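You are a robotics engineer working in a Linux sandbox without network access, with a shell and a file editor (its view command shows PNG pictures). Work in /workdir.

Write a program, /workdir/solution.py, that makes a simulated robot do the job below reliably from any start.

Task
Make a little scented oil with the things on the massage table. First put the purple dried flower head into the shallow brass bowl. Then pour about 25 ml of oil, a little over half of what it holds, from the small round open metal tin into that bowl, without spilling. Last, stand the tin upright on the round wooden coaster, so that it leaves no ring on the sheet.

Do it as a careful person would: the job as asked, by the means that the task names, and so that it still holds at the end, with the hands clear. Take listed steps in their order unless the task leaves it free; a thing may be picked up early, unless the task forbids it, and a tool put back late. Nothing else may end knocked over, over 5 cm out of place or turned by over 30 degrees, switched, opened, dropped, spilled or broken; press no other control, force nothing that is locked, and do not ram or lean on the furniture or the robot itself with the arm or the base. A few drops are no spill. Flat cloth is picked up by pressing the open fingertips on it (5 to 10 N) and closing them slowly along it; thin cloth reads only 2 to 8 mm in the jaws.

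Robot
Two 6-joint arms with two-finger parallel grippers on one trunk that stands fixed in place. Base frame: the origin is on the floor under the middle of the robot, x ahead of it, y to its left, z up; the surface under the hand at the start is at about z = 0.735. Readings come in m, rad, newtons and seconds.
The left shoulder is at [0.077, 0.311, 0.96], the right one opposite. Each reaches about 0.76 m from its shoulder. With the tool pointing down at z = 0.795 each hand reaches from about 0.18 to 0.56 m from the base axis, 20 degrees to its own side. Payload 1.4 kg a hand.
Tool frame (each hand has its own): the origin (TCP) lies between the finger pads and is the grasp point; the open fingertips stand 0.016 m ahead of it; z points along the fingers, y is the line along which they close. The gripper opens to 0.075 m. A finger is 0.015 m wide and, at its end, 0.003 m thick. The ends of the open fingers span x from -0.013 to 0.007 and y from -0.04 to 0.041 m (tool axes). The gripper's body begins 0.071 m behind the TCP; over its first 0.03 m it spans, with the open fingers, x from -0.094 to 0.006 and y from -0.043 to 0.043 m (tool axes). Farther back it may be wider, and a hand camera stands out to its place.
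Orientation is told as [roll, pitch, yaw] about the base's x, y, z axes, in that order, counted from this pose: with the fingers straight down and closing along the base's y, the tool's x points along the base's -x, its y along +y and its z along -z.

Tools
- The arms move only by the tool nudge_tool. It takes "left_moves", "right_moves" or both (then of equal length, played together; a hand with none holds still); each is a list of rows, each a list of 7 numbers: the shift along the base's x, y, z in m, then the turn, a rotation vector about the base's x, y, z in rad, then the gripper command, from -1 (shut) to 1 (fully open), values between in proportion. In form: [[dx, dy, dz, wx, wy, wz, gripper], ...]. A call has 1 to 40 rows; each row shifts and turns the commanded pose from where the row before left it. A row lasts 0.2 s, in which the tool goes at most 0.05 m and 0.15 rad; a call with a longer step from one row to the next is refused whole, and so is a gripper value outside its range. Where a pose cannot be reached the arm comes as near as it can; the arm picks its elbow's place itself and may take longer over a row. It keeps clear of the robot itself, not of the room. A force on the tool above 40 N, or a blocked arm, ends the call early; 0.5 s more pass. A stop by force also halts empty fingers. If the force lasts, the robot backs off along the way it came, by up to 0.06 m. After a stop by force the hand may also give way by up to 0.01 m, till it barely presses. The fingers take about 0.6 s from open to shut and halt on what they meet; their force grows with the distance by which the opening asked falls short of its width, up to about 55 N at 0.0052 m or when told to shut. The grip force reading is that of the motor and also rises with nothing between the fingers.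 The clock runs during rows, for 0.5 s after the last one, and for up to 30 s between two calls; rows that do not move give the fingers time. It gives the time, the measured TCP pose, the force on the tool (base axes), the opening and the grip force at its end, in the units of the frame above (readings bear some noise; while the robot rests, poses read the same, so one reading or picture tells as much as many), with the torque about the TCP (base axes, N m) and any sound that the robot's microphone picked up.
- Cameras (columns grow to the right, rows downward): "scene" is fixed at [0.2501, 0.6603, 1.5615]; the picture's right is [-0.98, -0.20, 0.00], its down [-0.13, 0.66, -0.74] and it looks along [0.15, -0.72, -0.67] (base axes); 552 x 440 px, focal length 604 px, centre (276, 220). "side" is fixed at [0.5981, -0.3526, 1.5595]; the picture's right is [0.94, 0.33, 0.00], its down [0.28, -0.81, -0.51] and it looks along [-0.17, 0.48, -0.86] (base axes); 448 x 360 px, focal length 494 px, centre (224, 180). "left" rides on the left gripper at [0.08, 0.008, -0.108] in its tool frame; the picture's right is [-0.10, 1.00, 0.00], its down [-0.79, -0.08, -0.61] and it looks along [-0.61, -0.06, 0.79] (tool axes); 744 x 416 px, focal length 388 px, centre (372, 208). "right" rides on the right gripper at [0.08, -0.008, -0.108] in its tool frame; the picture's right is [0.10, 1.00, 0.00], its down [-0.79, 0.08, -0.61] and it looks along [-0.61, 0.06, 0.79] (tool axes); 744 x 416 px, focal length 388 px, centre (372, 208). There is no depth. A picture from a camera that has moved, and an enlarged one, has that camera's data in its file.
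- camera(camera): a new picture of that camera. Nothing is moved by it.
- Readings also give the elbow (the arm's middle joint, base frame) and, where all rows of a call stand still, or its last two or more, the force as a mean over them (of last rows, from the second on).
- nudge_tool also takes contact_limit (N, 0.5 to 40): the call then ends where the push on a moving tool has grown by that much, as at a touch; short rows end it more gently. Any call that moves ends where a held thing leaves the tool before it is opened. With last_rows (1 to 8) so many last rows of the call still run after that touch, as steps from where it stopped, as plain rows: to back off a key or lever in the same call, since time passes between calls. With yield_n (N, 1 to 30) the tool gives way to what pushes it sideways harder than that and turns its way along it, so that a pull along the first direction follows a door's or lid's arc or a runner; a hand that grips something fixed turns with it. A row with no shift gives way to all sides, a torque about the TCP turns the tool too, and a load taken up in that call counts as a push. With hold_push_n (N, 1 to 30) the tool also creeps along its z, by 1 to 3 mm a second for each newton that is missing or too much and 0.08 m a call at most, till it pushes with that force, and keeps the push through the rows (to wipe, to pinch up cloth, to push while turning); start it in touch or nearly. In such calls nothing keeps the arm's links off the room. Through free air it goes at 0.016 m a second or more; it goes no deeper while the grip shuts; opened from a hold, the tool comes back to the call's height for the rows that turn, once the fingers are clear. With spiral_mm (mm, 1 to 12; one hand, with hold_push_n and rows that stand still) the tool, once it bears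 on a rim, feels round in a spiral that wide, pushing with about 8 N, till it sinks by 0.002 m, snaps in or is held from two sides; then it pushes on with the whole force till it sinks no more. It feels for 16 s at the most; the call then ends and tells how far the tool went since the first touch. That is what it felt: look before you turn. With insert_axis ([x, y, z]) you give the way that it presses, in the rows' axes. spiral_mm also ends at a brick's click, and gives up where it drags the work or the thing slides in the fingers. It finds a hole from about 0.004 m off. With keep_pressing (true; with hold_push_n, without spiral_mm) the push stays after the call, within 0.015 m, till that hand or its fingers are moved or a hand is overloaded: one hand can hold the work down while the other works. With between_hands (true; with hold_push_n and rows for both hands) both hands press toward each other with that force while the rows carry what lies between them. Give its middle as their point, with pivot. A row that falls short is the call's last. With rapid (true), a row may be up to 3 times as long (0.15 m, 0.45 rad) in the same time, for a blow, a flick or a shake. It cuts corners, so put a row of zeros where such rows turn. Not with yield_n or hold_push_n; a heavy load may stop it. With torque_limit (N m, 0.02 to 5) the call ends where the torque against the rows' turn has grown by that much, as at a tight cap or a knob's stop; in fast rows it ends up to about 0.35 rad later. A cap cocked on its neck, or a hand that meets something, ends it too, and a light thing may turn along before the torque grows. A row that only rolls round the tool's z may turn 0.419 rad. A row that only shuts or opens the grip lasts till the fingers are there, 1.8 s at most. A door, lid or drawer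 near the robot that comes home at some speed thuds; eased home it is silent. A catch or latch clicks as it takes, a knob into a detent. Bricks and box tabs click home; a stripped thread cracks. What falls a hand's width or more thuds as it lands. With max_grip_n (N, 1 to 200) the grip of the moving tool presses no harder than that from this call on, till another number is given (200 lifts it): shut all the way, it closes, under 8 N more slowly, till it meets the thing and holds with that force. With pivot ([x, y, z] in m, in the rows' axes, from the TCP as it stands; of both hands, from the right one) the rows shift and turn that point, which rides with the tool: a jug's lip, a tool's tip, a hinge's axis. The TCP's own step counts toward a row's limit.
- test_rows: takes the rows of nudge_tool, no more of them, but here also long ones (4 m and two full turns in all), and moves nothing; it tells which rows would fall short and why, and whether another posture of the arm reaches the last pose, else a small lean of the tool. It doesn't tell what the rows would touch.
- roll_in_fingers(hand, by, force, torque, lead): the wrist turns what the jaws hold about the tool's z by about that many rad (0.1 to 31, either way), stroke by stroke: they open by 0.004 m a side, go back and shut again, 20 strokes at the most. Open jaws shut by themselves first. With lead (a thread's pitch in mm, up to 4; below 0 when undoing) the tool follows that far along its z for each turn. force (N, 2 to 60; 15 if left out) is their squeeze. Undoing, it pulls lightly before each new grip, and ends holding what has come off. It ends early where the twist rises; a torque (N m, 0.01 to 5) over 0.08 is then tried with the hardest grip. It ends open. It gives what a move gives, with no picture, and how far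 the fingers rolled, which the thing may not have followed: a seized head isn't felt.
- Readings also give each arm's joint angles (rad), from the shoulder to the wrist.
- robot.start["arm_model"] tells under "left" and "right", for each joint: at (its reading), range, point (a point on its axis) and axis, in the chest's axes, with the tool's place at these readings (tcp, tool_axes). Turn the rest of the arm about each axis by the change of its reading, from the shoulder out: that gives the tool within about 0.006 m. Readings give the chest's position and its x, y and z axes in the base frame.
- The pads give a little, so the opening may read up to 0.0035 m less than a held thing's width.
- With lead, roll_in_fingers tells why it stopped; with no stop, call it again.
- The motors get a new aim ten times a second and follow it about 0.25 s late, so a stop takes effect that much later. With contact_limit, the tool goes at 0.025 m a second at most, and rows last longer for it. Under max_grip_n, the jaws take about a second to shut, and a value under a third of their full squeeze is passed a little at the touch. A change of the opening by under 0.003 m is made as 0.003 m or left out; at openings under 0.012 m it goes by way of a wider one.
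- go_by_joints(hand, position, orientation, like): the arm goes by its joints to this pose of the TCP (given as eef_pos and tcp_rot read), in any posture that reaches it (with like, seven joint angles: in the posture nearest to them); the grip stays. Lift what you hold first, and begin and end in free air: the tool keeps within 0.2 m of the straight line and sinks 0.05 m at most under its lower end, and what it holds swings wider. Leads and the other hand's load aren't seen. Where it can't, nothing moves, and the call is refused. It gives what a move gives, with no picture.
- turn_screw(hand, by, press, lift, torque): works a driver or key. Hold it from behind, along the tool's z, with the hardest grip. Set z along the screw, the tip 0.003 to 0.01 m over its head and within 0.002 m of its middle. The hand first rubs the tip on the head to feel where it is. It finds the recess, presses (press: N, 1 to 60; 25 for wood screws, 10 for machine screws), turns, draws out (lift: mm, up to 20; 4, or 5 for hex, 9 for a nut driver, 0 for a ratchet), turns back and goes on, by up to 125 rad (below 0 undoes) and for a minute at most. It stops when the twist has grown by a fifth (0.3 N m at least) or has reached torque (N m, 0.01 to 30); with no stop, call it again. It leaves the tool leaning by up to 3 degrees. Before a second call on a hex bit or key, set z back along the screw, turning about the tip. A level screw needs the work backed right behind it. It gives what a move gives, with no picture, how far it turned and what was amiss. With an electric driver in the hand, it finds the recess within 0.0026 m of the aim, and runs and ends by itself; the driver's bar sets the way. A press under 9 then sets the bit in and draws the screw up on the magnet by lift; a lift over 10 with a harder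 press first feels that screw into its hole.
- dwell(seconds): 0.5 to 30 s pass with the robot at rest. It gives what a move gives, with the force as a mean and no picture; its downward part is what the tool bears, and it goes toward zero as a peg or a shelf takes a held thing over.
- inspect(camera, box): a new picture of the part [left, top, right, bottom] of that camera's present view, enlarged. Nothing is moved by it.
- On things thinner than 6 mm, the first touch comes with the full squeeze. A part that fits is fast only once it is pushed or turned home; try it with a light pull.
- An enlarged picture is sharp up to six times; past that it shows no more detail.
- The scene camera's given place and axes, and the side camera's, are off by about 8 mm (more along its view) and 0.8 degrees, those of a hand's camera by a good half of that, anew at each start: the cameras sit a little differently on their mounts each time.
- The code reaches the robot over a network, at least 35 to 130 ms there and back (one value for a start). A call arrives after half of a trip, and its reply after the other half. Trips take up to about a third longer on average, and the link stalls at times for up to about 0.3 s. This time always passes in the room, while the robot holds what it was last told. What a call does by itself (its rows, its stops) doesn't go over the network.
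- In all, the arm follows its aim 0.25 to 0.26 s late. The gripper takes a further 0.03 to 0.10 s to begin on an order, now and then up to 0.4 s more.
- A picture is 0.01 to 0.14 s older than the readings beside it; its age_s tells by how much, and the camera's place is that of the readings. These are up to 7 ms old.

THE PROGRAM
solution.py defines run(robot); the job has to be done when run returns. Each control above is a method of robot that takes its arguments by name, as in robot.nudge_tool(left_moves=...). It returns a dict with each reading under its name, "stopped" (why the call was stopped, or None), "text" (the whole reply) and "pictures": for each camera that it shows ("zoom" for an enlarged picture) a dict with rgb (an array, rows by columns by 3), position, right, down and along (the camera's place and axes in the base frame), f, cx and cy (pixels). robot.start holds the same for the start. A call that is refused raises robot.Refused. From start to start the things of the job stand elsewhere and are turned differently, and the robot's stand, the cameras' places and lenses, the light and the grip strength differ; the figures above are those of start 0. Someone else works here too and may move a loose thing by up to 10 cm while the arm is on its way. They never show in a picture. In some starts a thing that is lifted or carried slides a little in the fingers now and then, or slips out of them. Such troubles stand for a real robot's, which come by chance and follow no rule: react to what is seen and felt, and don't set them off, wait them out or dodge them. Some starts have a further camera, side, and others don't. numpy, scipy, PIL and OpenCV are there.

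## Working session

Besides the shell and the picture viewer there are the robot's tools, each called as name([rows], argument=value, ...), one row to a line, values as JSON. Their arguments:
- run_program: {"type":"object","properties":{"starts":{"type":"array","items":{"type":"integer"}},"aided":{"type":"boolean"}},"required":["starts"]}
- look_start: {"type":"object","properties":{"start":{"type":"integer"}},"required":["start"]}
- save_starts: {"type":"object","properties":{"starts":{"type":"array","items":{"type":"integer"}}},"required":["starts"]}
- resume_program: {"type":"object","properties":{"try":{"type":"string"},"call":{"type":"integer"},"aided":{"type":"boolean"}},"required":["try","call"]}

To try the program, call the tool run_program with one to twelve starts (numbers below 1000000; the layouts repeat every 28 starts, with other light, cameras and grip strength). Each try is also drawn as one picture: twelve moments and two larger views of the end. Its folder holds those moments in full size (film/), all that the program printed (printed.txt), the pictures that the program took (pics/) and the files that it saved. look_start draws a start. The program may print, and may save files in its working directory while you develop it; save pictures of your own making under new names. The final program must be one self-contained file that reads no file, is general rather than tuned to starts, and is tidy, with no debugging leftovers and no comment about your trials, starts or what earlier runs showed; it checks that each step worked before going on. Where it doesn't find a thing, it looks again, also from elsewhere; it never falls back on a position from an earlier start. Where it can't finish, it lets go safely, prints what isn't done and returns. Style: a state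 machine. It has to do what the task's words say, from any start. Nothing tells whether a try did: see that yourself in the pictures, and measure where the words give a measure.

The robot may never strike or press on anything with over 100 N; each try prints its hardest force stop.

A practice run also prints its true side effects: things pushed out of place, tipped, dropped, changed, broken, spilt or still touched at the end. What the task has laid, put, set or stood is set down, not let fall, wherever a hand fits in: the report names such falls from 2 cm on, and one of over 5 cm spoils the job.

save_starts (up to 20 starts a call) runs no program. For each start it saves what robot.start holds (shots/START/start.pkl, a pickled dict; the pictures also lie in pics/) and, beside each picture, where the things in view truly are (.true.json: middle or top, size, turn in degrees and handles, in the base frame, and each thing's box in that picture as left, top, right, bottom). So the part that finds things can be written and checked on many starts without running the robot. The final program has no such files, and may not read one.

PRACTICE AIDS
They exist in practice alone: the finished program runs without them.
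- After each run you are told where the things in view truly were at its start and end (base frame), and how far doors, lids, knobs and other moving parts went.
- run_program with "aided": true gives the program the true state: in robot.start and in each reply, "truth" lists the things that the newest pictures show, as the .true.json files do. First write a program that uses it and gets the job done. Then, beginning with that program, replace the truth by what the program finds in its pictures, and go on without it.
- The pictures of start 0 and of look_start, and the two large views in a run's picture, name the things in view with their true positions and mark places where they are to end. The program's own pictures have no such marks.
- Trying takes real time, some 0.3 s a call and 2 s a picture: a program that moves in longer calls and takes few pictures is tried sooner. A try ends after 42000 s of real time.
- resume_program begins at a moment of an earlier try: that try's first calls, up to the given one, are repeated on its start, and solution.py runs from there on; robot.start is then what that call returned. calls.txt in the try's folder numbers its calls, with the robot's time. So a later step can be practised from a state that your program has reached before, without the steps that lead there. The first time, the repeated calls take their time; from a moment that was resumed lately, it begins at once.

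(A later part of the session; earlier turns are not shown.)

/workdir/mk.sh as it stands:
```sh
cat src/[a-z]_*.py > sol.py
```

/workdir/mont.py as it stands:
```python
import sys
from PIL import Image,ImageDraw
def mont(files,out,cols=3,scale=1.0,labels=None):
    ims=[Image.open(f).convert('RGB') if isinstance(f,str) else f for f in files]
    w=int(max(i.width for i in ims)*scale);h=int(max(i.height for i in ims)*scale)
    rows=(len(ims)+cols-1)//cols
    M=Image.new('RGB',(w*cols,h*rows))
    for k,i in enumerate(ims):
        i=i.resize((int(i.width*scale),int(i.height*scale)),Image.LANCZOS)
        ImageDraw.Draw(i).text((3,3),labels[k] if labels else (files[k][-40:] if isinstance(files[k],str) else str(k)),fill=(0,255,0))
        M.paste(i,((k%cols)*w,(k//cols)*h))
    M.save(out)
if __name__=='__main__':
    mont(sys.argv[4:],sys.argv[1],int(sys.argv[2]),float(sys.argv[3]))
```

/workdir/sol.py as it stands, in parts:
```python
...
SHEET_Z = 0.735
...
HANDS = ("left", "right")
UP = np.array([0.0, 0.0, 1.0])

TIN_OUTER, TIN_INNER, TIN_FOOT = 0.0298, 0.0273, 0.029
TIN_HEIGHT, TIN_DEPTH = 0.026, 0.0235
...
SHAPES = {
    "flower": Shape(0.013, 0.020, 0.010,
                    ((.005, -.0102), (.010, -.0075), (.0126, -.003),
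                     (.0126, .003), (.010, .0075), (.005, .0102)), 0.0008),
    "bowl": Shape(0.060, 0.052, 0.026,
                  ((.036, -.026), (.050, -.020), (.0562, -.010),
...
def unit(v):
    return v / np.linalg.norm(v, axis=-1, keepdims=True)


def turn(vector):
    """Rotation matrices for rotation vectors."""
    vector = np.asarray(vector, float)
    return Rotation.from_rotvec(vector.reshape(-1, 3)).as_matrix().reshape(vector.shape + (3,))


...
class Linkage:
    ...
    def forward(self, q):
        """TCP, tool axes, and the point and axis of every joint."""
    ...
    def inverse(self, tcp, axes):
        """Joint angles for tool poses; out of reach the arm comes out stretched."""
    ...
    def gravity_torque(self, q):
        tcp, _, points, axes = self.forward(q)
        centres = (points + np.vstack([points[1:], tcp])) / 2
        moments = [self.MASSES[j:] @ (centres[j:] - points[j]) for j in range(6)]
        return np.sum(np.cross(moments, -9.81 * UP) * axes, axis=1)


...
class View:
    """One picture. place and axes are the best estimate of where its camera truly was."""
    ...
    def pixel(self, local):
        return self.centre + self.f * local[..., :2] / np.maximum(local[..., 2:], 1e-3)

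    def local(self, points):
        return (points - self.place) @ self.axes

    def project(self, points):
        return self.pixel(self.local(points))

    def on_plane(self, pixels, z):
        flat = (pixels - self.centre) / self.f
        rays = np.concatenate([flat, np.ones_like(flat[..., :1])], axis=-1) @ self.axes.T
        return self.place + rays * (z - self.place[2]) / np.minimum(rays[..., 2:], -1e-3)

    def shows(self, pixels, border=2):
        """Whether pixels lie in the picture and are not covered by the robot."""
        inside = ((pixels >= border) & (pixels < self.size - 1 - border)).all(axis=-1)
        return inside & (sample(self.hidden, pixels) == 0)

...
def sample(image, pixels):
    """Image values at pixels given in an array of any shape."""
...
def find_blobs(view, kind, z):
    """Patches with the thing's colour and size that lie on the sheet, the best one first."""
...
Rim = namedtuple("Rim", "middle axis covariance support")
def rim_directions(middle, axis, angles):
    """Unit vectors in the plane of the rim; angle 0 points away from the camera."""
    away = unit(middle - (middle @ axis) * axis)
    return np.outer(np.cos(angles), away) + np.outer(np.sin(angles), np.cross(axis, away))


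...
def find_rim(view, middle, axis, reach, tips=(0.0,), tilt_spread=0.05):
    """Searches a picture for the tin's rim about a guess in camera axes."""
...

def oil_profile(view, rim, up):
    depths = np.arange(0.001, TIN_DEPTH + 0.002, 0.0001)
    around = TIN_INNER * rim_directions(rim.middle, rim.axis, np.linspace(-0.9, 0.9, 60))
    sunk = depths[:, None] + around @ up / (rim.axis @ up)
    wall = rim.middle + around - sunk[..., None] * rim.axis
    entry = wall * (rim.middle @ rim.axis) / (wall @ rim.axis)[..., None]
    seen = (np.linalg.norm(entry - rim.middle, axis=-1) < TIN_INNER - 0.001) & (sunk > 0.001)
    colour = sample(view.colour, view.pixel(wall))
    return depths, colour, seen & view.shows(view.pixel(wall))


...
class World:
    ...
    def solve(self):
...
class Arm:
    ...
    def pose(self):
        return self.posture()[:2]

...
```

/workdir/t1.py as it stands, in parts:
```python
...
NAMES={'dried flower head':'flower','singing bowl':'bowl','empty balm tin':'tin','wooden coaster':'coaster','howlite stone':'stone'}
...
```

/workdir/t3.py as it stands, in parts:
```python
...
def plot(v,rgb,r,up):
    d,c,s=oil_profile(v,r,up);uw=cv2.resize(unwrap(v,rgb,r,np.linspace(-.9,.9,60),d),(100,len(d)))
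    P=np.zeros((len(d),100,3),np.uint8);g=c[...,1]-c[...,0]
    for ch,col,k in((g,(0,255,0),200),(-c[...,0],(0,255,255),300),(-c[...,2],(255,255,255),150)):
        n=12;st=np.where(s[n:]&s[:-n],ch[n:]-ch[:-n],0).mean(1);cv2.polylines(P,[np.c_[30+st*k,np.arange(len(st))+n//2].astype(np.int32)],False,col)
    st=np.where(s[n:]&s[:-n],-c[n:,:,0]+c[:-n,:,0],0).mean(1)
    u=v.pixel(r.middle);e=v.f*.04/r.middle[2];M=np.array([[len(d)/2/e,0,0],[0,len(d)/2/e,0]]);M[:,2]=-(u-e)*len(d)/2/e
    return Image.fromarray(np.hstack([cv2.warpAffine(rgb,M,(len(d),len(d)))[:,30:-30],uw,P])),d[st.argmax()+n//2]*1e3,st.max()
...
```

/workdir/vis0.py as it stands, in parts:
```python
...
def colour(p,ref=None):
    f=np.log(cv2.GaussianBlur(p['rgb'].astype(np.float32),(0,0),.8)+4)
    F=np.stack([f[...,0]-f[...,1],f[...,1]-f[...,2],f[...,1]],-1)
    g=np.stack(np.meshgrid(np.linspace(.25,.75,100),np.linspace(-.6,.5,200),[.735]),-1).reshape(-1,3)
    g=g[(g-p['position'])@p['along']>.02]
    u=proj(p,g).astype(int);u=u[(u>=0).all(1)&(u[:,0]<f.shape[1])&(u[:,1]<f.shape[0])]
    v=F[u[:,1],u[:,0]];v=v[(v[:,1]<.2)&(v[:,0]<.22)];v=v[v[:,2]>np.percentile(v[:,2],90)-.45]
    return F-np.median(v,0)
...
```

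View /workdir/m1.png

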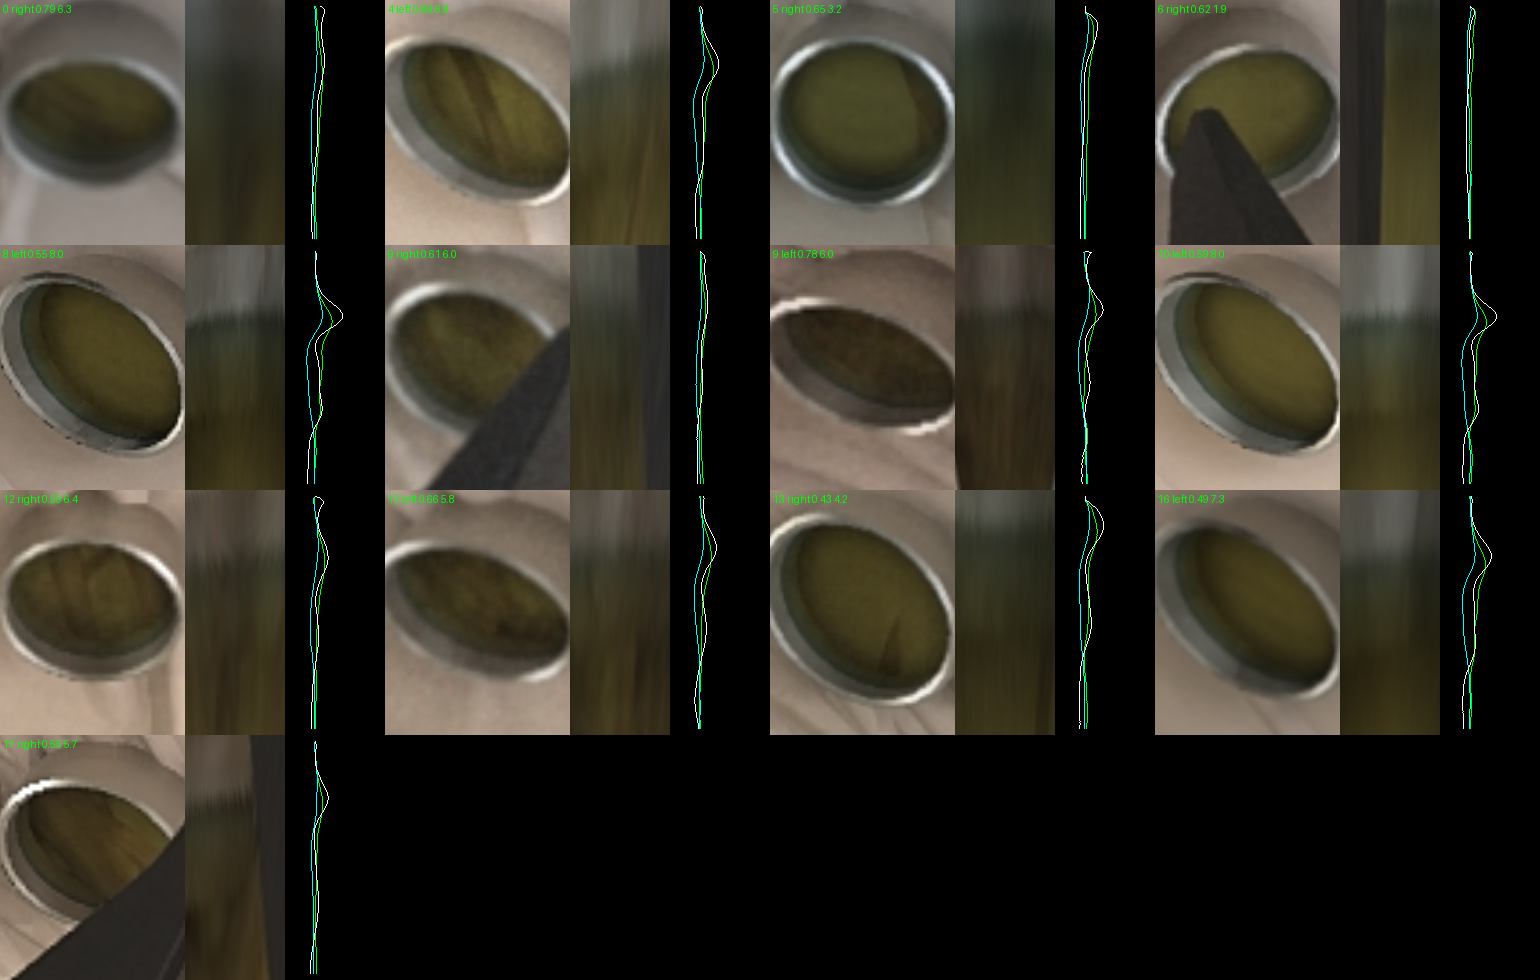

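```bash
cd /workdir && cat > t4.py <<'E'
import sol
from sol import *
import pickle
from t2 import fit
from t3 import plot
from mont import mont
np.set_printoptions(precision=3,suppress=True,linewidth=220)
ims=[];lab=[];prof=[];foot=[]
for run in ('runs/005_start4','runs/005_start9'):
    L=[e for e in pickle.load(open(run+'/tin.pkl','rb')) if e['cam']=='right'];O=pickle.load(open(run+'/rims.pkl','rb'))
    for e,r in zip(L,O):
        r=Rim(*r)
        if r.support<.43 or -unit(r.middle)@r.axis<.3: continue
        v=View('right',e['pic']);a=rim_directions(r.middle,r.axis,np.r_[np.linspace(1.2,2.1,40),-np.linspace(1.2,2.1,40)]);R=np.arange(.025,.032,.00005)
        l=sample(v.colour[...,2],v.pixel(r.middle+R[:,None,None]*a));g=np.gradient(l,axis=0);m=R<.0285
        prof.append([np.mean([R[m][g[m][:,s].mean(1).argmax()] for s in(slice(0,40),slice(40,80))]),np.mean([R[~m][np.abs(g[~m][:,s]).mean(1).argmax()] for s in(slice(0,40),slice(40,80))])])
        if e['truth']['tilt']<5:
            im,fb,k=plot(v,e['pic']['rgb'],r,UP@e['axes']);ims.append(im);lab.append(f"{e['tag']} {fb:.1f} {k:.2f}")
print(np.array(prof).T*1e3)
mont(ims,'m1.png',4,1,lab)
E
python3 t4.py
```

```text
[[26.875 27.025 27.05  26.85  26.825 26.95  26.85  26.875 26.825 26.85  26.9   26.9   26.9   26.925 26.9   26.775 26.825 26.8   27.35  26.975 27.05  27.1   26.775]
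 [30.    30.125 30.175 30.    30.    29.75  29.675 29.65  29.625 29.7   29.675 29.7   29.75  29.8   29.65  29.575 29.6   29.925 29.55  30.075 30.125 30.375 29.925]]
```

View /workdir/m1.png

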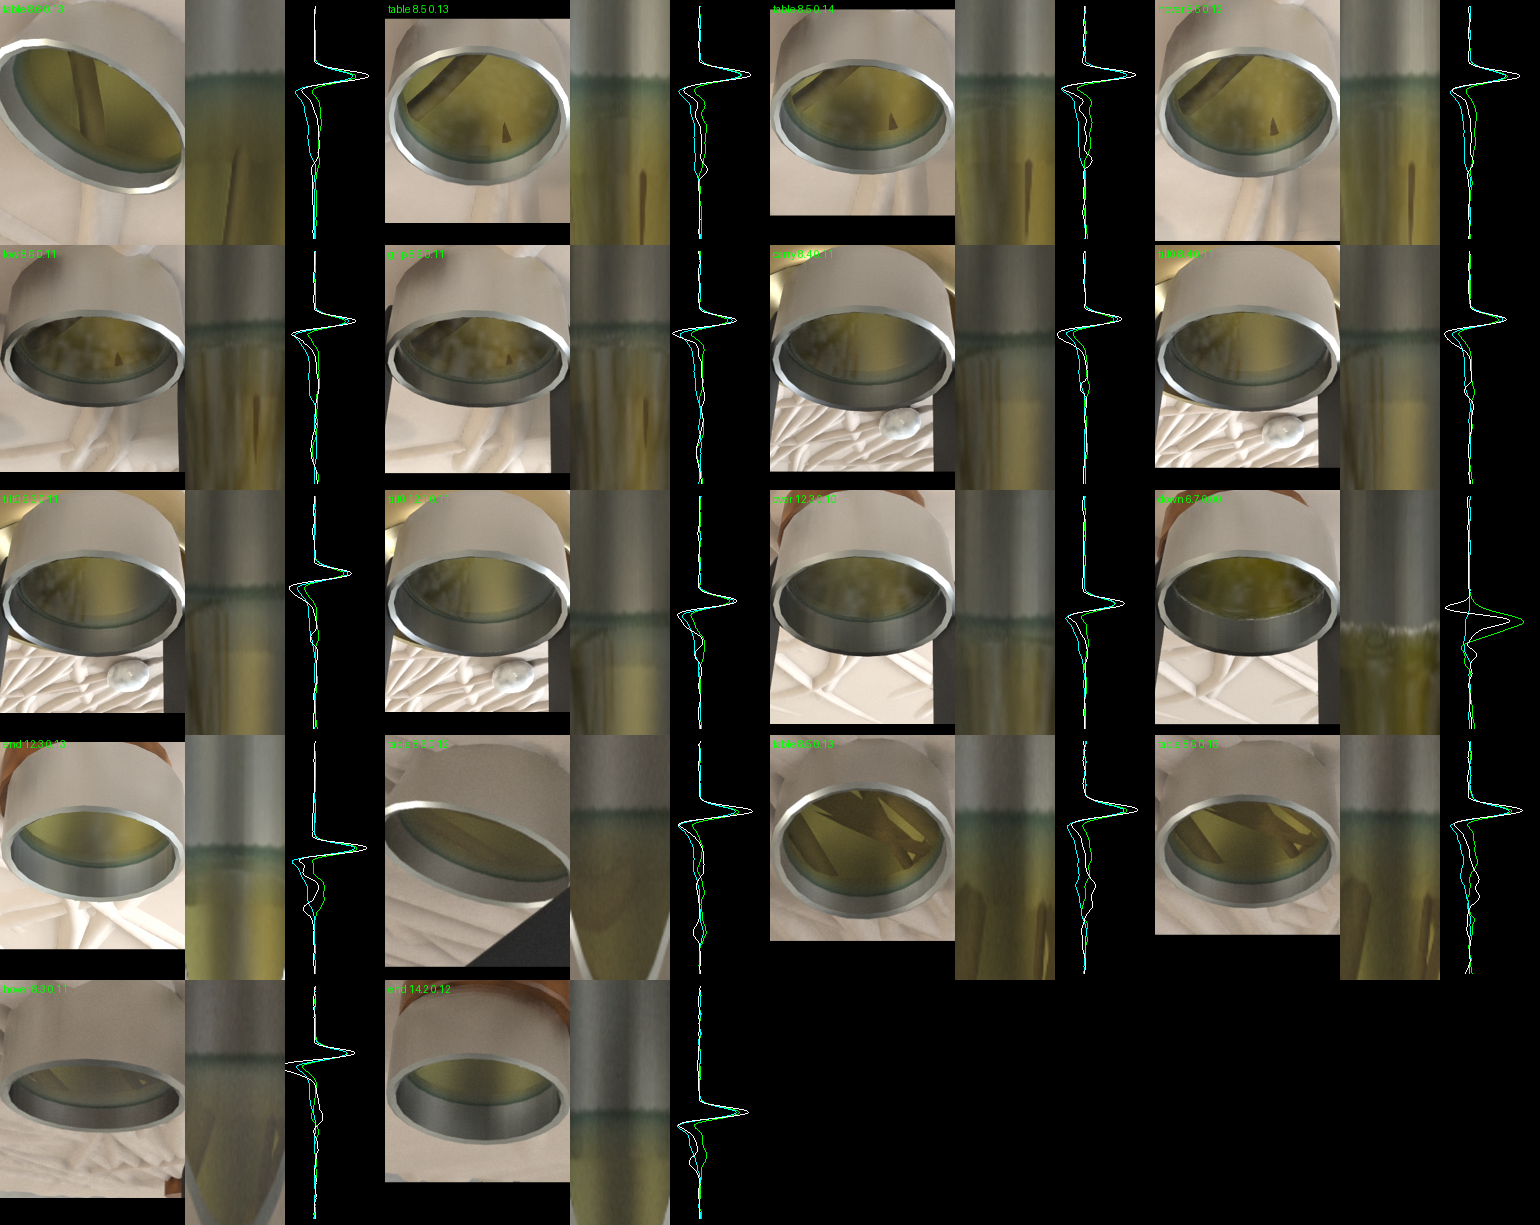

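```bash
cd /workdir && python3 - <<'E'
s=open('src/c_tin.py').read()
i=s.index('def oil_profile')
s=s[:i]+'''def gauge_oil(view, rim, up):
    """How far under the rim the oil meets the far wall, or None if that line is not seen."""
    depths, width = np.arange(0.0005, TIN_DEPTH + 0.001, 0.0001), 12
    around = TIN_INNER * rim_directions(rim.middle, rim.axis, np.linspace(-0.8, 0.8, 60))
    sunk = depths[:, None] + around @ up / (rim.axis @ up)
    wall = rim.middle + around - sunk[..., None] * rim.axis
    entry = wall * (rim.middle @ rim.axis) / (wall @ rim.axis)[..., None]
    seen = ((np.linalg.norm(entry - rim.middle, axis=-1) < TIN_INNER - 0.0004) & (sunk > 0.0005)
            & view.shows(view.pixel(wall)))
    seen = seen[width:] & seen[:-width]
    oily = sample(view.colour, view.pixel(wall)) @ [-1.5, 1.0, -0.3]
    steps = np.sum(seen * (oily[width:] - oily[:-width]), axis=1) / np.maximum(seen.sum(1), 20)
    print(round(steps.max(),2),end=' ')
    return depths[steps.argmax() + width // 2] if steps.max() > 0.12 else None


'''
open('src/c_tin.py','w').write(s)
E
sed -i 's/0.0298, 0.0273, 0.029/0.02983, 0.02685, 0.029/' src/a_geom.py; sh mk.sh
cat sol.py - > solution.py <<'E'
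import pickle
def run(robot):
    T={t['name']:t for t in robot.start['truth']};X=np.array(T['empty balm tin']['centre'])+.013*UP;log=[]
    for c,p in robot.start['pictures'].items():
        v=View(c,p);B=[b for b in find_blobs(v,'tin',.757) if np.linalg.norm(b.place-X)<.08]
        if not B: continue
        l=v.local(B[0].place+.004*UP);u=v.pixel(l);e=v.f*.045/l[2]
        z=robot.inspect(camera=c,box=[int(max(0,u[0]-e)),int(max(0,u[1]-e)),int(min(v.size[0],u[0]+e)),int(min(v.size[1],u[1]+e))])['pictures']['zoom']
        w=View(c,z);r=find_rim(w,l,UP@v.axes,.012);g=gauge_oil(w,r,r.axis);print(c,round(r.support,2),g and round(g*1e3,1),end=' | ');log.append((c,z,tuple(r)))
    pickle.dump(log,open('z.pkl','wb'))
E
```

```text
(no output)
```

run_program(starts=[0,1,5,8,12,13], aided=true)

```text
start 0: the program ran to its end; ended at 1 s after 3 calls; force stops 0; side effects: none; picture: runs/006_start0/film.png
truly, at the start (base frame, m): dried flower head middle [0.487, 0.063, 0.745], turned 71.0 degrees; singing bowl middle [0.376, 0.026, 0.761], turned -120.0 degrees; empty balm tin middle [0.541, -0.117, 0.748], turned -114.0 degrees; wooden coaster middle [0.686, -0.021, 0.744], turned 79.0 degrees; knee bolster middle [0.45, 0.75, 0.85]; neck pillow middle [0.26, 0.81, 0.841]
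truly, at the end (base frame, m): dried flower head middle [0.487, 0.063, 0.745], turned 71.0 degrees; singing bowl middle [0.376, 0.026, 0.761], turned -120.0 degrees; empty balm tin middle [0.541, -0.117, 0.748], turned -114.0 degrees; wooden coaster middle [0.686, -0.021, 0.744], turned 79.0 degrees; knee bolster middle [0.45, 0.75, 0.85]; neck pillow middle [0.26, 0.81, 0.841]
0.38 scene 0.8 8.3 | 0.35 right 0.82 8.4 | 0.21 side 0.79 8.5 |

start 1: the program ran to its end; ended at 0 s after 2 calls; force stops 0; side effects: none; picture: runs/006_start1/film.png
truly, at the start (base frame, m): dried flower head middle [0.421, -0.067, 0.745], turned -43.0 degrees; singing bowl middle [0.479, -0.342, 0.761], turned 108.0 degrees; empty balm tin middle [0.524, -0.496, 0.748], turned 119.0 degrees; wooden coaster middle [0.658, -0.33, 0.744], turned 112.0 degrees
truly, at the end (base frame, m): dried flower head middle [0.421, -0.067, 0.745], turned -43.0 degrees; singing bowl middle [0.479, -0.342, 0.761], turned 108.0 degrees; empty balm tin middle [0.524, -0.496, 0.748], turned 119.0 degrees; wooden coaster middle [0.658, -0.33, 0.744], turned 112.0 degrees
0.19 scene 0.52 8.5 | 0.3 side 0.83 8.6 |

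start 5: the program ran to its end; ended at 0 s after 3 calls; force stops 0; side effects: none; picture: runs/006_start5/film.png
truly, at the start (base frame, m): dried flower head middle [0.479, 0.097, 0.745], turned 175.0 degrees; singing bowl middle [0.367, -0.016, 0.761], turned -15.0 degrees; empty balm tin middle [0.384, -0.183, 0.748], turned -121.0 degrees; wooden coaster middle [0.612, -0.153, 0.744], turned -61.0 degrees; neck pillow middle [0.31, 0.76, 0.841]; knee bolster middle [0.5, 0.7, 0.85]; howlite stone middle [0.487, 0.15, 0.746], turned 0.0 degrees
truly, at the end (base frame, m): dried flower head middle [0.479, 0.097, 0.745], turned 175.0 degrees; singing bowl middle [0.367, -0.016, 0.761], turned -15.0 degrees; empty balm tin middle [0.384, -0.183, 0.748], turned -121.0 degrees; wooden coaster middle [0.612, -0.153, 0.744], turned -61.0 degrees; neck pillow middle [0.31, 0.76, 0.841]; knee bolster middle [0.5, 0.7, 0.85]; howlite stone middle [0.487, 0.15, 0.746], turned 0.0 degrees
0.43 scene 0.76 8.4 | 0.3 right 0.66 8.4 | 0.36 side 0.91 8.4 |

start 8: the program ran to its end; ended at 1 s after 4 calls; force stops 0; side effects: none; picture: runs/006_start8/film.png
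truly, at the start (base frame, m): dried flower head middle [0.263, 0.173, 0.745], turned -64.0 degrees; singing bowl middle [0.429, -0.128, 0.761], turned -161.0 degrees; empty balm tin middle [0.271, -0.237, 0.748], turned 28.0 degrees; wooden coaster middle [0.583, -0.163, 0.744], turned 111.0 degrees; howlite stone middle [0.379, 0.15, 0.746], turned 0.0 degrees
truly, at the end (base frame, m): dried flower head middle [0.263, 0.173, 0.745], turned -64.0 degrees; singing bowl middle [0.429, -0.128, 0.761], turned -161.0 degrees; empty balm tin middle [0.271, -0.237, 0.748], turned 28.0 degrees; wooden coaster middle [0.583, -0.163, 0.744], turned 111.0 degrees; howlite stone middle [0.379, 0.15, 0.746], turned 0.0 degrees
0.4 scene 0.72 8.4 | 0.14 right 0.19 9.5 | 0.41 left 0.73 8.3 | 0.43 side 0.68 8.4 |

start 12: the program ran to its end; ended at 1 s after 4 calls; force stops 0; side effects: none; picture: runs/006_start12/film.png
truly, at the start (base frame, m): dried flower head middle [0.332, 0.306, 0.745], turned -114.0 degrees; singing bowl middle [0.388, 0.124, 0.761], turned 129.0 degrees; empty balm tin middle [0.484, -0.073, 0.748], turned 9.0 degrees; wooden coaster middle [0.64, -0.079, 0.744], turned -82.0 degrees; howlite stone middle [0.54, 0.346, 0.746], turned 0.0 degrees
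truly, at the end (base frame, m): dried flower head middle [0.332, 0.306, 0.745], turned -114.0 degrees; singing bowl middle [0.388, 0.124, 0.761], turned 129.0 degrees; empty balm tin middle [0.484, -0.073, 0.748], turned 9.0 degrees; wooden coaster middle [0.64, -0.079, 0.744], turned -82.0 degrees; howlite stone middle [0.54, 0.346, 0.746], turned 0.0 degrees
0.37 scene 0.86 8.4 | 0.33 right 0.41 8.8 | 0.42 left 0.8 8.4 | 0.37 side 0.88 8.4 |

start 13: the program ran to its end; ended at 1 s after 3 calls; force stops 0; side effects: none; picture: runs/006_start13/film.png
truly, at the start (base frame, m): dried flower head middle [0.388, 0.112, 0.745], turned 143.0 degrees; singing bowl middle [0.484, -0.172, 0.761], turned 57.0 degrees; empty balm tin middle [0.341, -0.495, 0.748], turned -108.0 degrees; wooden coaster middle [0.67, -0.42, 0.744], turned -25.0 degrees
truly, at the end (base frame, m): dried flower head middle [0.388, 0.112, 0.745], turned 143.0 degrees; singing bowl middle [0.484, -0.172, 0.761], turned 57.0 degrees; empty balm tin middle [0.341, -0.495, 0.748], turned -108.0 degrees; wooden coaster middle [0.67, -0.42, 0.744], turned -25.0 degrees
0.29 scene 0.71 8.5 | 0.36 right 0.68 8.5 | 0.35 side 0.77 8.7 |
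```

```bash
cd /workdir && python3 - <<'E'
from sol import *
import pickle
from mont import mont
from PIL import Image
ims=[];lab=[]
for s,c in ((0,'scene'),(8,'scene'),(8,'side'),(11,'scene'),(6,'scene'),(10,'scene')):
    d=pickle.load(open(f'shots/{s}/start.pkl','rb'));p=d['pictures'][c];v=View(c,p);im=p['rgb'].copy()
    for z,col in((.893,(255,0,0)),(.735,(0,0,255))):
        P=np.array([[.14,-.4,z],[.14,.4,z],[-.1,.4,z],[-.1,-.4,z]]);cv2.polylines(im,[v.project(P).astype(np.int32)],True,col)
    ims.append(Image.fromarray(im));lab.append(f'{s} {c}');print(s,d['chest position'],v.place,d['arm_model']['right']['point'][0])
mont(ims,'m1.png',3,1,lab)
E
```

```text
0 [0.0001, -0.0001, 0.9599] [0.2501 0.6603 1.5615] [0.06, -0.3, -0.0409]
8 [-0.0, -0.0002, 0.96] [ 0.6375 -0.6932  1.3345] [0.06, -0.3, -0.0409]
8 [-0.0, -0.0002, 0.96] [0.8191 0.5258 1.3352] [0.06, -0.3, -0.0409]
11 [0.0001, 0.0, 0.96] [0.764  0.9379 1.5972] [0.06, -0.3, -0.0409]
6 [-0.0, -0.0, 0.9601] [ 1.0335 -0.0748  1.3536] [0.06, -0.3, -0.0409]
10 [-0.0001, -0.0001, 0.96] [ 0.8216 -0.0436  1.6031] [0.06, -0.3, -0.0409]
```

View /workdir/m1.png

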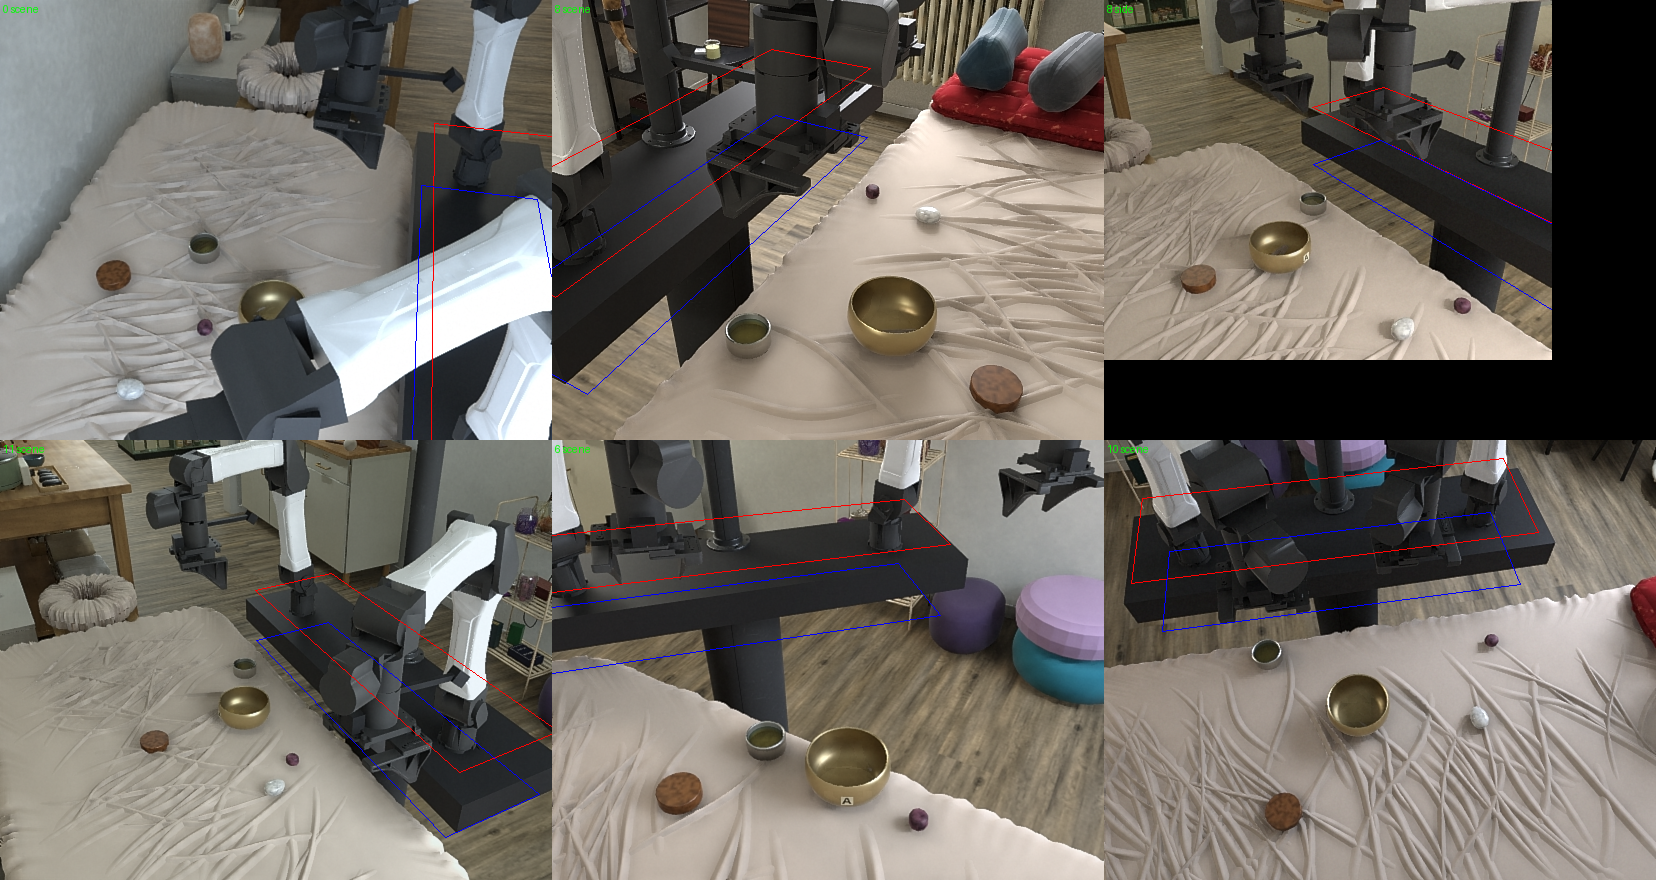

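```bash
cd /workdir && python3 - <<'E'
from sol import *
import pickle
def tri(obs):
    A=0;b=0
    for s,c,u in obs:
        v=View(c,pickle.load(open(f'shots/{s}/start.pkl','rb'))['pictures'][c]);d=unit(v.on_plane(np.array(u,float),.7)-v.place);M=np.eye(3)-np.outer(d,d);A=A+M;b=b+M@v.place
    print(np.linalg.solve(A,b).round(3))
tri([(11,'scene',(460,363)),(6,'scene',(415,120)),(10,'scene',(449,101)),(8,'scene',(331,85))])
tri([(11,'scene',(460,394)),(6,'scene',(412,146)),(10,'scene',(446,122))])
tri([(11,'scene',(246,160)),(8,'side',(198,120)),(10,'scene',(21,162)),(0,'scene',(415,133))])
import json
from t1 import NAMES
for s in range(18):
    d=pickle.load(open(f'shots/{s}/start.pkl','rb'));T={}
    for c in d['pictures']:
        for t in json.load(open(f'shots/{s}/pics/000_{c}.true.json'))['things']: T[NAMES.get(t['name'],t['name'])]=t
    print(s,' '.join(f"{k[:5]}({t['centre'][0]:.2f},{t['centre'][1]:.2f})" for k,t in sorted(T.items())),np.round(d['left_eef_pos'],2),np.round(d['right_eef_pos'],2))
print([ (k,t['size'],t['yaw']) for k,t in T.items()])
E
```

```text
[0.153 0.432 0.86 ]
[0.151 0.443 0.803]
[ 0.165 -0.414  0.863]
0 bowl(0.38,0.03) coast(0.69,-0.02) flowe(0.49,0.06) knee (0.45,0.75) neck (0.26,0.81) tin(0.54,-0.12) [0.26 0.46 1.  ] [ 0.25 -0.12  1.03]
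1 bowl(0.48,-0.34) coast(0.66,-0.33) flowe(0.42,-0.07) tin(0.52,-0.50) [0.31 0.3  1.02] [ 0.25 -0.3   1.02]
2 bowl(0.49,-0.12) coast(0.62,-0.10) flowe(0.48,0.07) knee (0.55,0.75) neck (0.36,0.81) tin(0.58,-0.34) [0.29 0.41 1.  ] [ 0.28 -0.18  1.  ]
3 bowl(0.48,0.07) coast(0.69,-0.15) flowe(0.46,0.24) knee (0.45,0.75) neck (0.26,0.81) tin(0.48,-0.28) [0.27 0.46 1.  ] [ 0.29 -0.16  1.  ]
4 bowl(0.38,-0.02) coast(0.49,-0.23) flowe(0.36,0.23) stone(0.48,0.15) tin(0.36,-0.19) [0.31 0.12 1.  ] [ 0.3  -0.14  1.  ]
5 bowl(0.37,-0.02) coast(0.61,-0.15) flowe(0.48,0.10) knee (0.50,0.70) neck (0.31,0.76) stone(0.49,0.15) tin(0.38,-0.18) [0.28 0.44 0.99] [ 0.29 -0.16  1.  ]
6 bowl(0.53,0.08) coast(0.49,-0.15) flowe(0.62,0.15) tin(0.43,-0.02) [0.25 0.48 1.  ] [ 0.31 -0.13  1.  ]
7 bowl(0.37,-0.13) coast(0.57,-0.24) flowe(0.50,-0.01) knee (0.50,0.70) neck (0.31,0.76) stone(0.54,0.09) tin(0.51,-0.44) [0.31 0.37 1.  ] [ 0.3 -0.3  1. ]
8 bowl(0.43,-0.13) coast(0.58,-0.16) flowe(0.26,0.17) stone(0.38,0.15) tin(0.27,-0.24) [0.27 0.03 1.  ] [ 0.3  -0.25  1.  ]
9 bowl(0.39,-0.13) coast(0.72,-0.31) flowe(0.39,0.15) stone(0.54,0.08) tin(0.47,-0.39) [0.27 0.02 1.  ] [ 0.3  -0.26  1.03]
10 bowl(0.41,-0.02) coast(0.58,-0.18) flowe(0.30,0.27) stone(0.47,0.20) tin(0.26,-0.19) [0.26 0.09 1.  ] [ 0.3  -0.14  1.  ]
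11 bowl(0.32,-0.09) coast(0.54,-0.10) flowe(0.30,0.09) knee (0.45,0.70) neck (0.26,0.76) stone(0.37,0.15) tin(0.24,-0.27) [0.3  0.41 1.  ] [ 0.31 -0.24  1.03]
12 bowl(0.39,0.12) coast(0.64,-0.08) flowe(0.33,0.31) stone(0.54,0.35) tin(0.48,-0.07) [0.31 0.24 1.  ] [ 0.27 -0.06  1.  ]
13 bowl(0.48,-0.17) coast(0.67,-0.42) flowe(0.39,0.11) tin(0.34,-0.49) [0.3 0.3 1. ] [ 0.28 -0.31  1.  ]
14 bowl(0.37,-0.16) coast(0.66,-0.29) flowe(0.46,0.16) stone(0.49,0.09) tin(0.40,-0.40) [0.27 0.03 1.  ] [ 0.29 -0.26  1.  ]
15 bowl(0.39,0.13) coast(0.60,0.12) flowe(0.45,0.42) knee (0.45,0.80) neck (0.26,0.86) stone(0.49,0.33) tin(0.43,-0.12) [0.21 0.51 1.  ] [ 0.27 -0.05  1.  ]
16 bowl(0.37,-0.01) coast(0.38,-0.26) flowe(0.27,0.09) stone(0.34,0.15) tin(0.28,-0.28) [0.27 0.03 1.  ] [ 0.33 -0.22  1.  ]
17 bowl(0.56,-0.26) coast(0.71,-0.20) flowe(0.44,-0.02) tin(0.48,-0.42) [0.31 0.37 0.99] [ 0.3  -0.26  1.  ]
[('flower', [0.026, 0.024, 0.02], -20.0), ('bowl', [0.12, 0.12, 0.052], -87.0), ('tin', [0.06, 0.06, 0.026], 1.0), ('coaster', [0.062, 0.062, 0.018], -161.0)]
```

```bash
cd /workdir && cat > src/d_world.py <<'E'
# ---------------------------------------------------------------- what is where

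# Where a thing stands: its x and y among the unknowns, and its height over the sheet.
Spot = namedtuple("Spot", "slot height")
# A thing's place in camera axes; for the tin also the direction of the vertical.
Sighting = namedtuple("Sighting", "view spot local covariance up")
FINGERTIPS = np.array([[0.006, -0.0395, 0.0155], [0.006, 0.0395, 0.0155]])


def cross_matrix(v):
    return np.cross(np.eye(3), v)


class World:
    """Least-squares estimate of the things' places and of the errors of arms and cameras."""

    def __init__(self, linkages, cameras):
        self.linkages = linkages
        self.prior, self.spread, self.state = np.zeros(0), np.zeros(0), np.zeros(0)
        self.covariance = np.zeros((0, 0))
        self.sheet = self._unknowns([0.003], [SHEET_Z])
        self.feet = {h: self._unknowns([.004, .004, .004, .012, .012, .004]) for h in HANDS}
        self.offsets = {h: self._unknowns([.01, .01, .015, .04, .035, .05]) for h in HANDS}
        self.sag = {h: self._unknowns([1e-4, .0008, .001, .004, .006, .01],
                                      [0, .0008, .0005, .005, .005, .005]) for h in HANDS}
        self.mounts = {c: self._unknowns((0.55 if c in HANDS else 1.0)
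                                         * np.array([.008, .008, .016, .012, .012, .012]))
                       for c in cameras}
        self.spots, self.sightings, self.fingertips = {}, [], {}

    def _unknowns(self, spread, mean=0.0):
        slot = slice(len(self.state), len(self.state) + len(spread))
        mean = np.zeros(len(spread)) + mean
        self.prior, self.state = np.append(self.prior, mean), np.append(self.state, mean)
        self.spread = np.append(self.spread, spread)
        self.covariance = np.pad(self.covariance, (0, len(mean)))
        self.covariance[slot, slot] = np.diag(np.square(spread))
        return slot

    @property
    def sheet_z(self):
        return self.state[self.sheet][0]

    def _position(self, spot):
        return np.append(self.state[spot.slot], self.sheet_z + spot.height)

    def place(self, kind):
        return self._position(self.spots[kind])

    def knows(self, kind):
        return kind in self.spots

    def forget(self, kind):
        self.spots.pop(kind, None)

    def expect(self, kind, place, raised=0.0):
        self.spots[kind] = Spot(self._unknowns([0.1, 0.1], place[:2]), SHAPES[kind].middle + raised)

    def _joint_error(self, hand, joints):
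        torque = self.linkages[hand].gravity_torque(joints)
        return self.state[self.offsets[hand]] + self.state[self.sag[hand]] * torque

    def posture(self, hand, joints):
        """The true TCP, tool axes, joint points and joint axes that go with these readings."""
        linkage, foot = self.linkages[hand], self.state[self.feet[hand]]
        tcp, tool, points, hinges = linkage.forward(joints + self._joint_error(hand, joints))
        tilt = turn(foot[3:])
        shift = linkage.base + foot[:3] - tilt @ linkage.base
        return tilt @ tcp + shift, tilt @ tool, points @ tilt.T + shift, hinges @ tilt.T

    def joints_for(self, hand, tcp, axes):
        """The readings at which the tool truly has this pose."""
        linkage, foot = self.linkages[hand], self.state[self.feet[hand]]
        back = turn(-foot[3:])
        joints = linkage.inverse(linkage.base + back @ (tcp - linkage.base - foot[:3]), back @ axes)
        return joints - self._joint_error(hand, joints)

    def camera_pose(self, camera, joints, place, axes):
        """True place and axes of a camera, and how its shift and turn vary with the unknowns."""
        slope = np.zeros((6, len(self.state)))
        if camera in HANDS:
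            linkage = self.linkages[camera]
            read_tcp, read_tool, _, _ = linkage.forward(joints)
            tcp, tool, points, hinges = self.posture(camera, joints)
            place, axes = tcp + tool @ read_tool.T @ (place - read_tcp), tool @ read_tool.T @ axes
            motion = np.hstack([np.cross(hinges, place - points), hinges]).T
            slope[:, self.offsets[camera]] = motion
            slope[:, self.sag[camera]] = motion * linkage.gravity_torque(joints)
            slope[:, self.feet[camera]] = np.block([[np.eye(3), cross_matrix(points[0] - place)],
                                                    [np.zeros((3, 3)), np.eye(3)]])
        mount = self.state[self.mounts[camera]]
        slope[:, self.mounts[camera]] = np.kron(np.eye(2), axes)
        return place + axes @ mount[:3], axes @ turn(mount[3:]), slope

    def correct(self, view):
        view.place, view.axes, view.slope = self.camera_pose(view.camera, view.joints,
                                                             view.read_place, view.read_axes)

    def sight_slope(self, view, spot):
        """How a thing's position in camera axes varies with the unknowns."""
        slope = cross_matrix(self._position(spot) - view.place) @ view.slope[3:] - view.slope[:3]
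        slope[:2, spot.slot] += np.eye(2)
        slope[2, self.sheet] += 1
        return view.axes.T @ slope

    def add(self, view, kind, local, covariance, up=None):
        """Takes in one sighting; a thing that is not where it was gets a new spot."""
        play = np.hypot(0.0005, 0.0015 * local[2]) if view.camera in HANDS else 0.0004
        covariance = covariance + play ** 2 * np.eye(3)
        before = dict(self.spots)
        if kind not in before or self._surprise(view, kind, local, covariance) > 5:
            raised = before[kind].height - SHAPES[kind].middle if kind in before else 0.0
            self.expect(kind, view.place + view.axes @ local, raised)
            if self._surprise(view, kind, local, covariance) > 4:
                self.spots = before
                return False
        self.sightings.append(Sighting(view, self.spots[kind], local, covariance, up))
        self.solve()
        return True

    def _surprise(self, view, kind, local, covariance):
        self.correct(view)
        slope = self.sight_slope(view, self.spots[kind])
        miss = local - view.local(self.place(kind))
        return np.sqrt(miss @ np.linalg.solve(covariance + slope @ self.covariance @ slope.T, miss))

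    def _equations(self):
        """Slope, miss and covariance of every measurement."""
        for view in {sighting.view for sighting in self.sightings}:
            self.correct(view)
        for view, spot, local, covariance, up in self.sightings:
            yield self.sight_slope(view, spot), local - view.local(self._position(spot)), covariance
            if up is not None:
                yield (view.axes.T @ cross_matrix(UP) @ view.slope[3:], up - UP @ view.axes,
                       0.01 ** 2 * np.eye(3))
        for hand, tips in self.fingertips.items():
            mount = self.state[self.mounts[hand]]
            for nominal, seen in zip(*tips):
                tip = (nominal - mount[:3]) @ turn(mount[3:])
                flatten = np.column_stack([np.eye(2), -tip[:2] / tip[2]]) / tip[2]
                slope = np.zeros((2, len(self.state)))
                slope[:, self.mounts[hand]] = flatten @ np.hstack([-np.eye(3), cross_matrix(tip)])
                yield slope, seen - tip[:2] / tip[2], 0.002 ** 2 * np.eye(2)

    def solve(self):
        for tolerance in (100, 3):
            information = np.diag(self.spread ** -2)
            pull = information @ (self.prior - self.state)
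            for slope, miss, covariance in self._equations():
                weight = np.linalg.inv(covariance)
                weight /= np.sqrt(1 + miss @ weight @ miss / tolerance ** 2)
                information += slope.T @ weight @ slope
                pull += slope.T @ weight @ miss
            self.covariance = np.linalg.inv(information)
            self.state = self.state + self.covariance @ pull


E
grep -n "" runs/005_start4/calls.txt | sed -n '100,125p' | cut -c1-150; cat runs/005_start4/printed.txt | head
```

```text
100:100 163.7 s dwell
101:101 163.7 s camera
102:102 163.8 s inspect
103:103 163.8 s inspect
104:104 163.9 s inspect
105:105 166.8 s nudge_tool
106:106 171.4 s dwell
107:107 171.4 s camera
108:108 171.5 s inspect
109:109 171.5 s inspect
110:110 171.6 s inspect
111:111 174.5 s nudge_tool
112:112 179.1 s dwell
113:113 179.1 s camera
114:114 179.2 s inspect
115:115 179.2 s inspect
116:116 179.3 s inspect
117:117 185.8 s nudge_tool
118:118 190.4 s dwell
119:119 190.4 s camera
120:120 190.5 s inspect
121:121 190.6 s inspect
122:122 190.6 s inspect
123:123 198.0 s nudge_tool
124:124 202.5 s dwell
125:125 202.6 s camera
```

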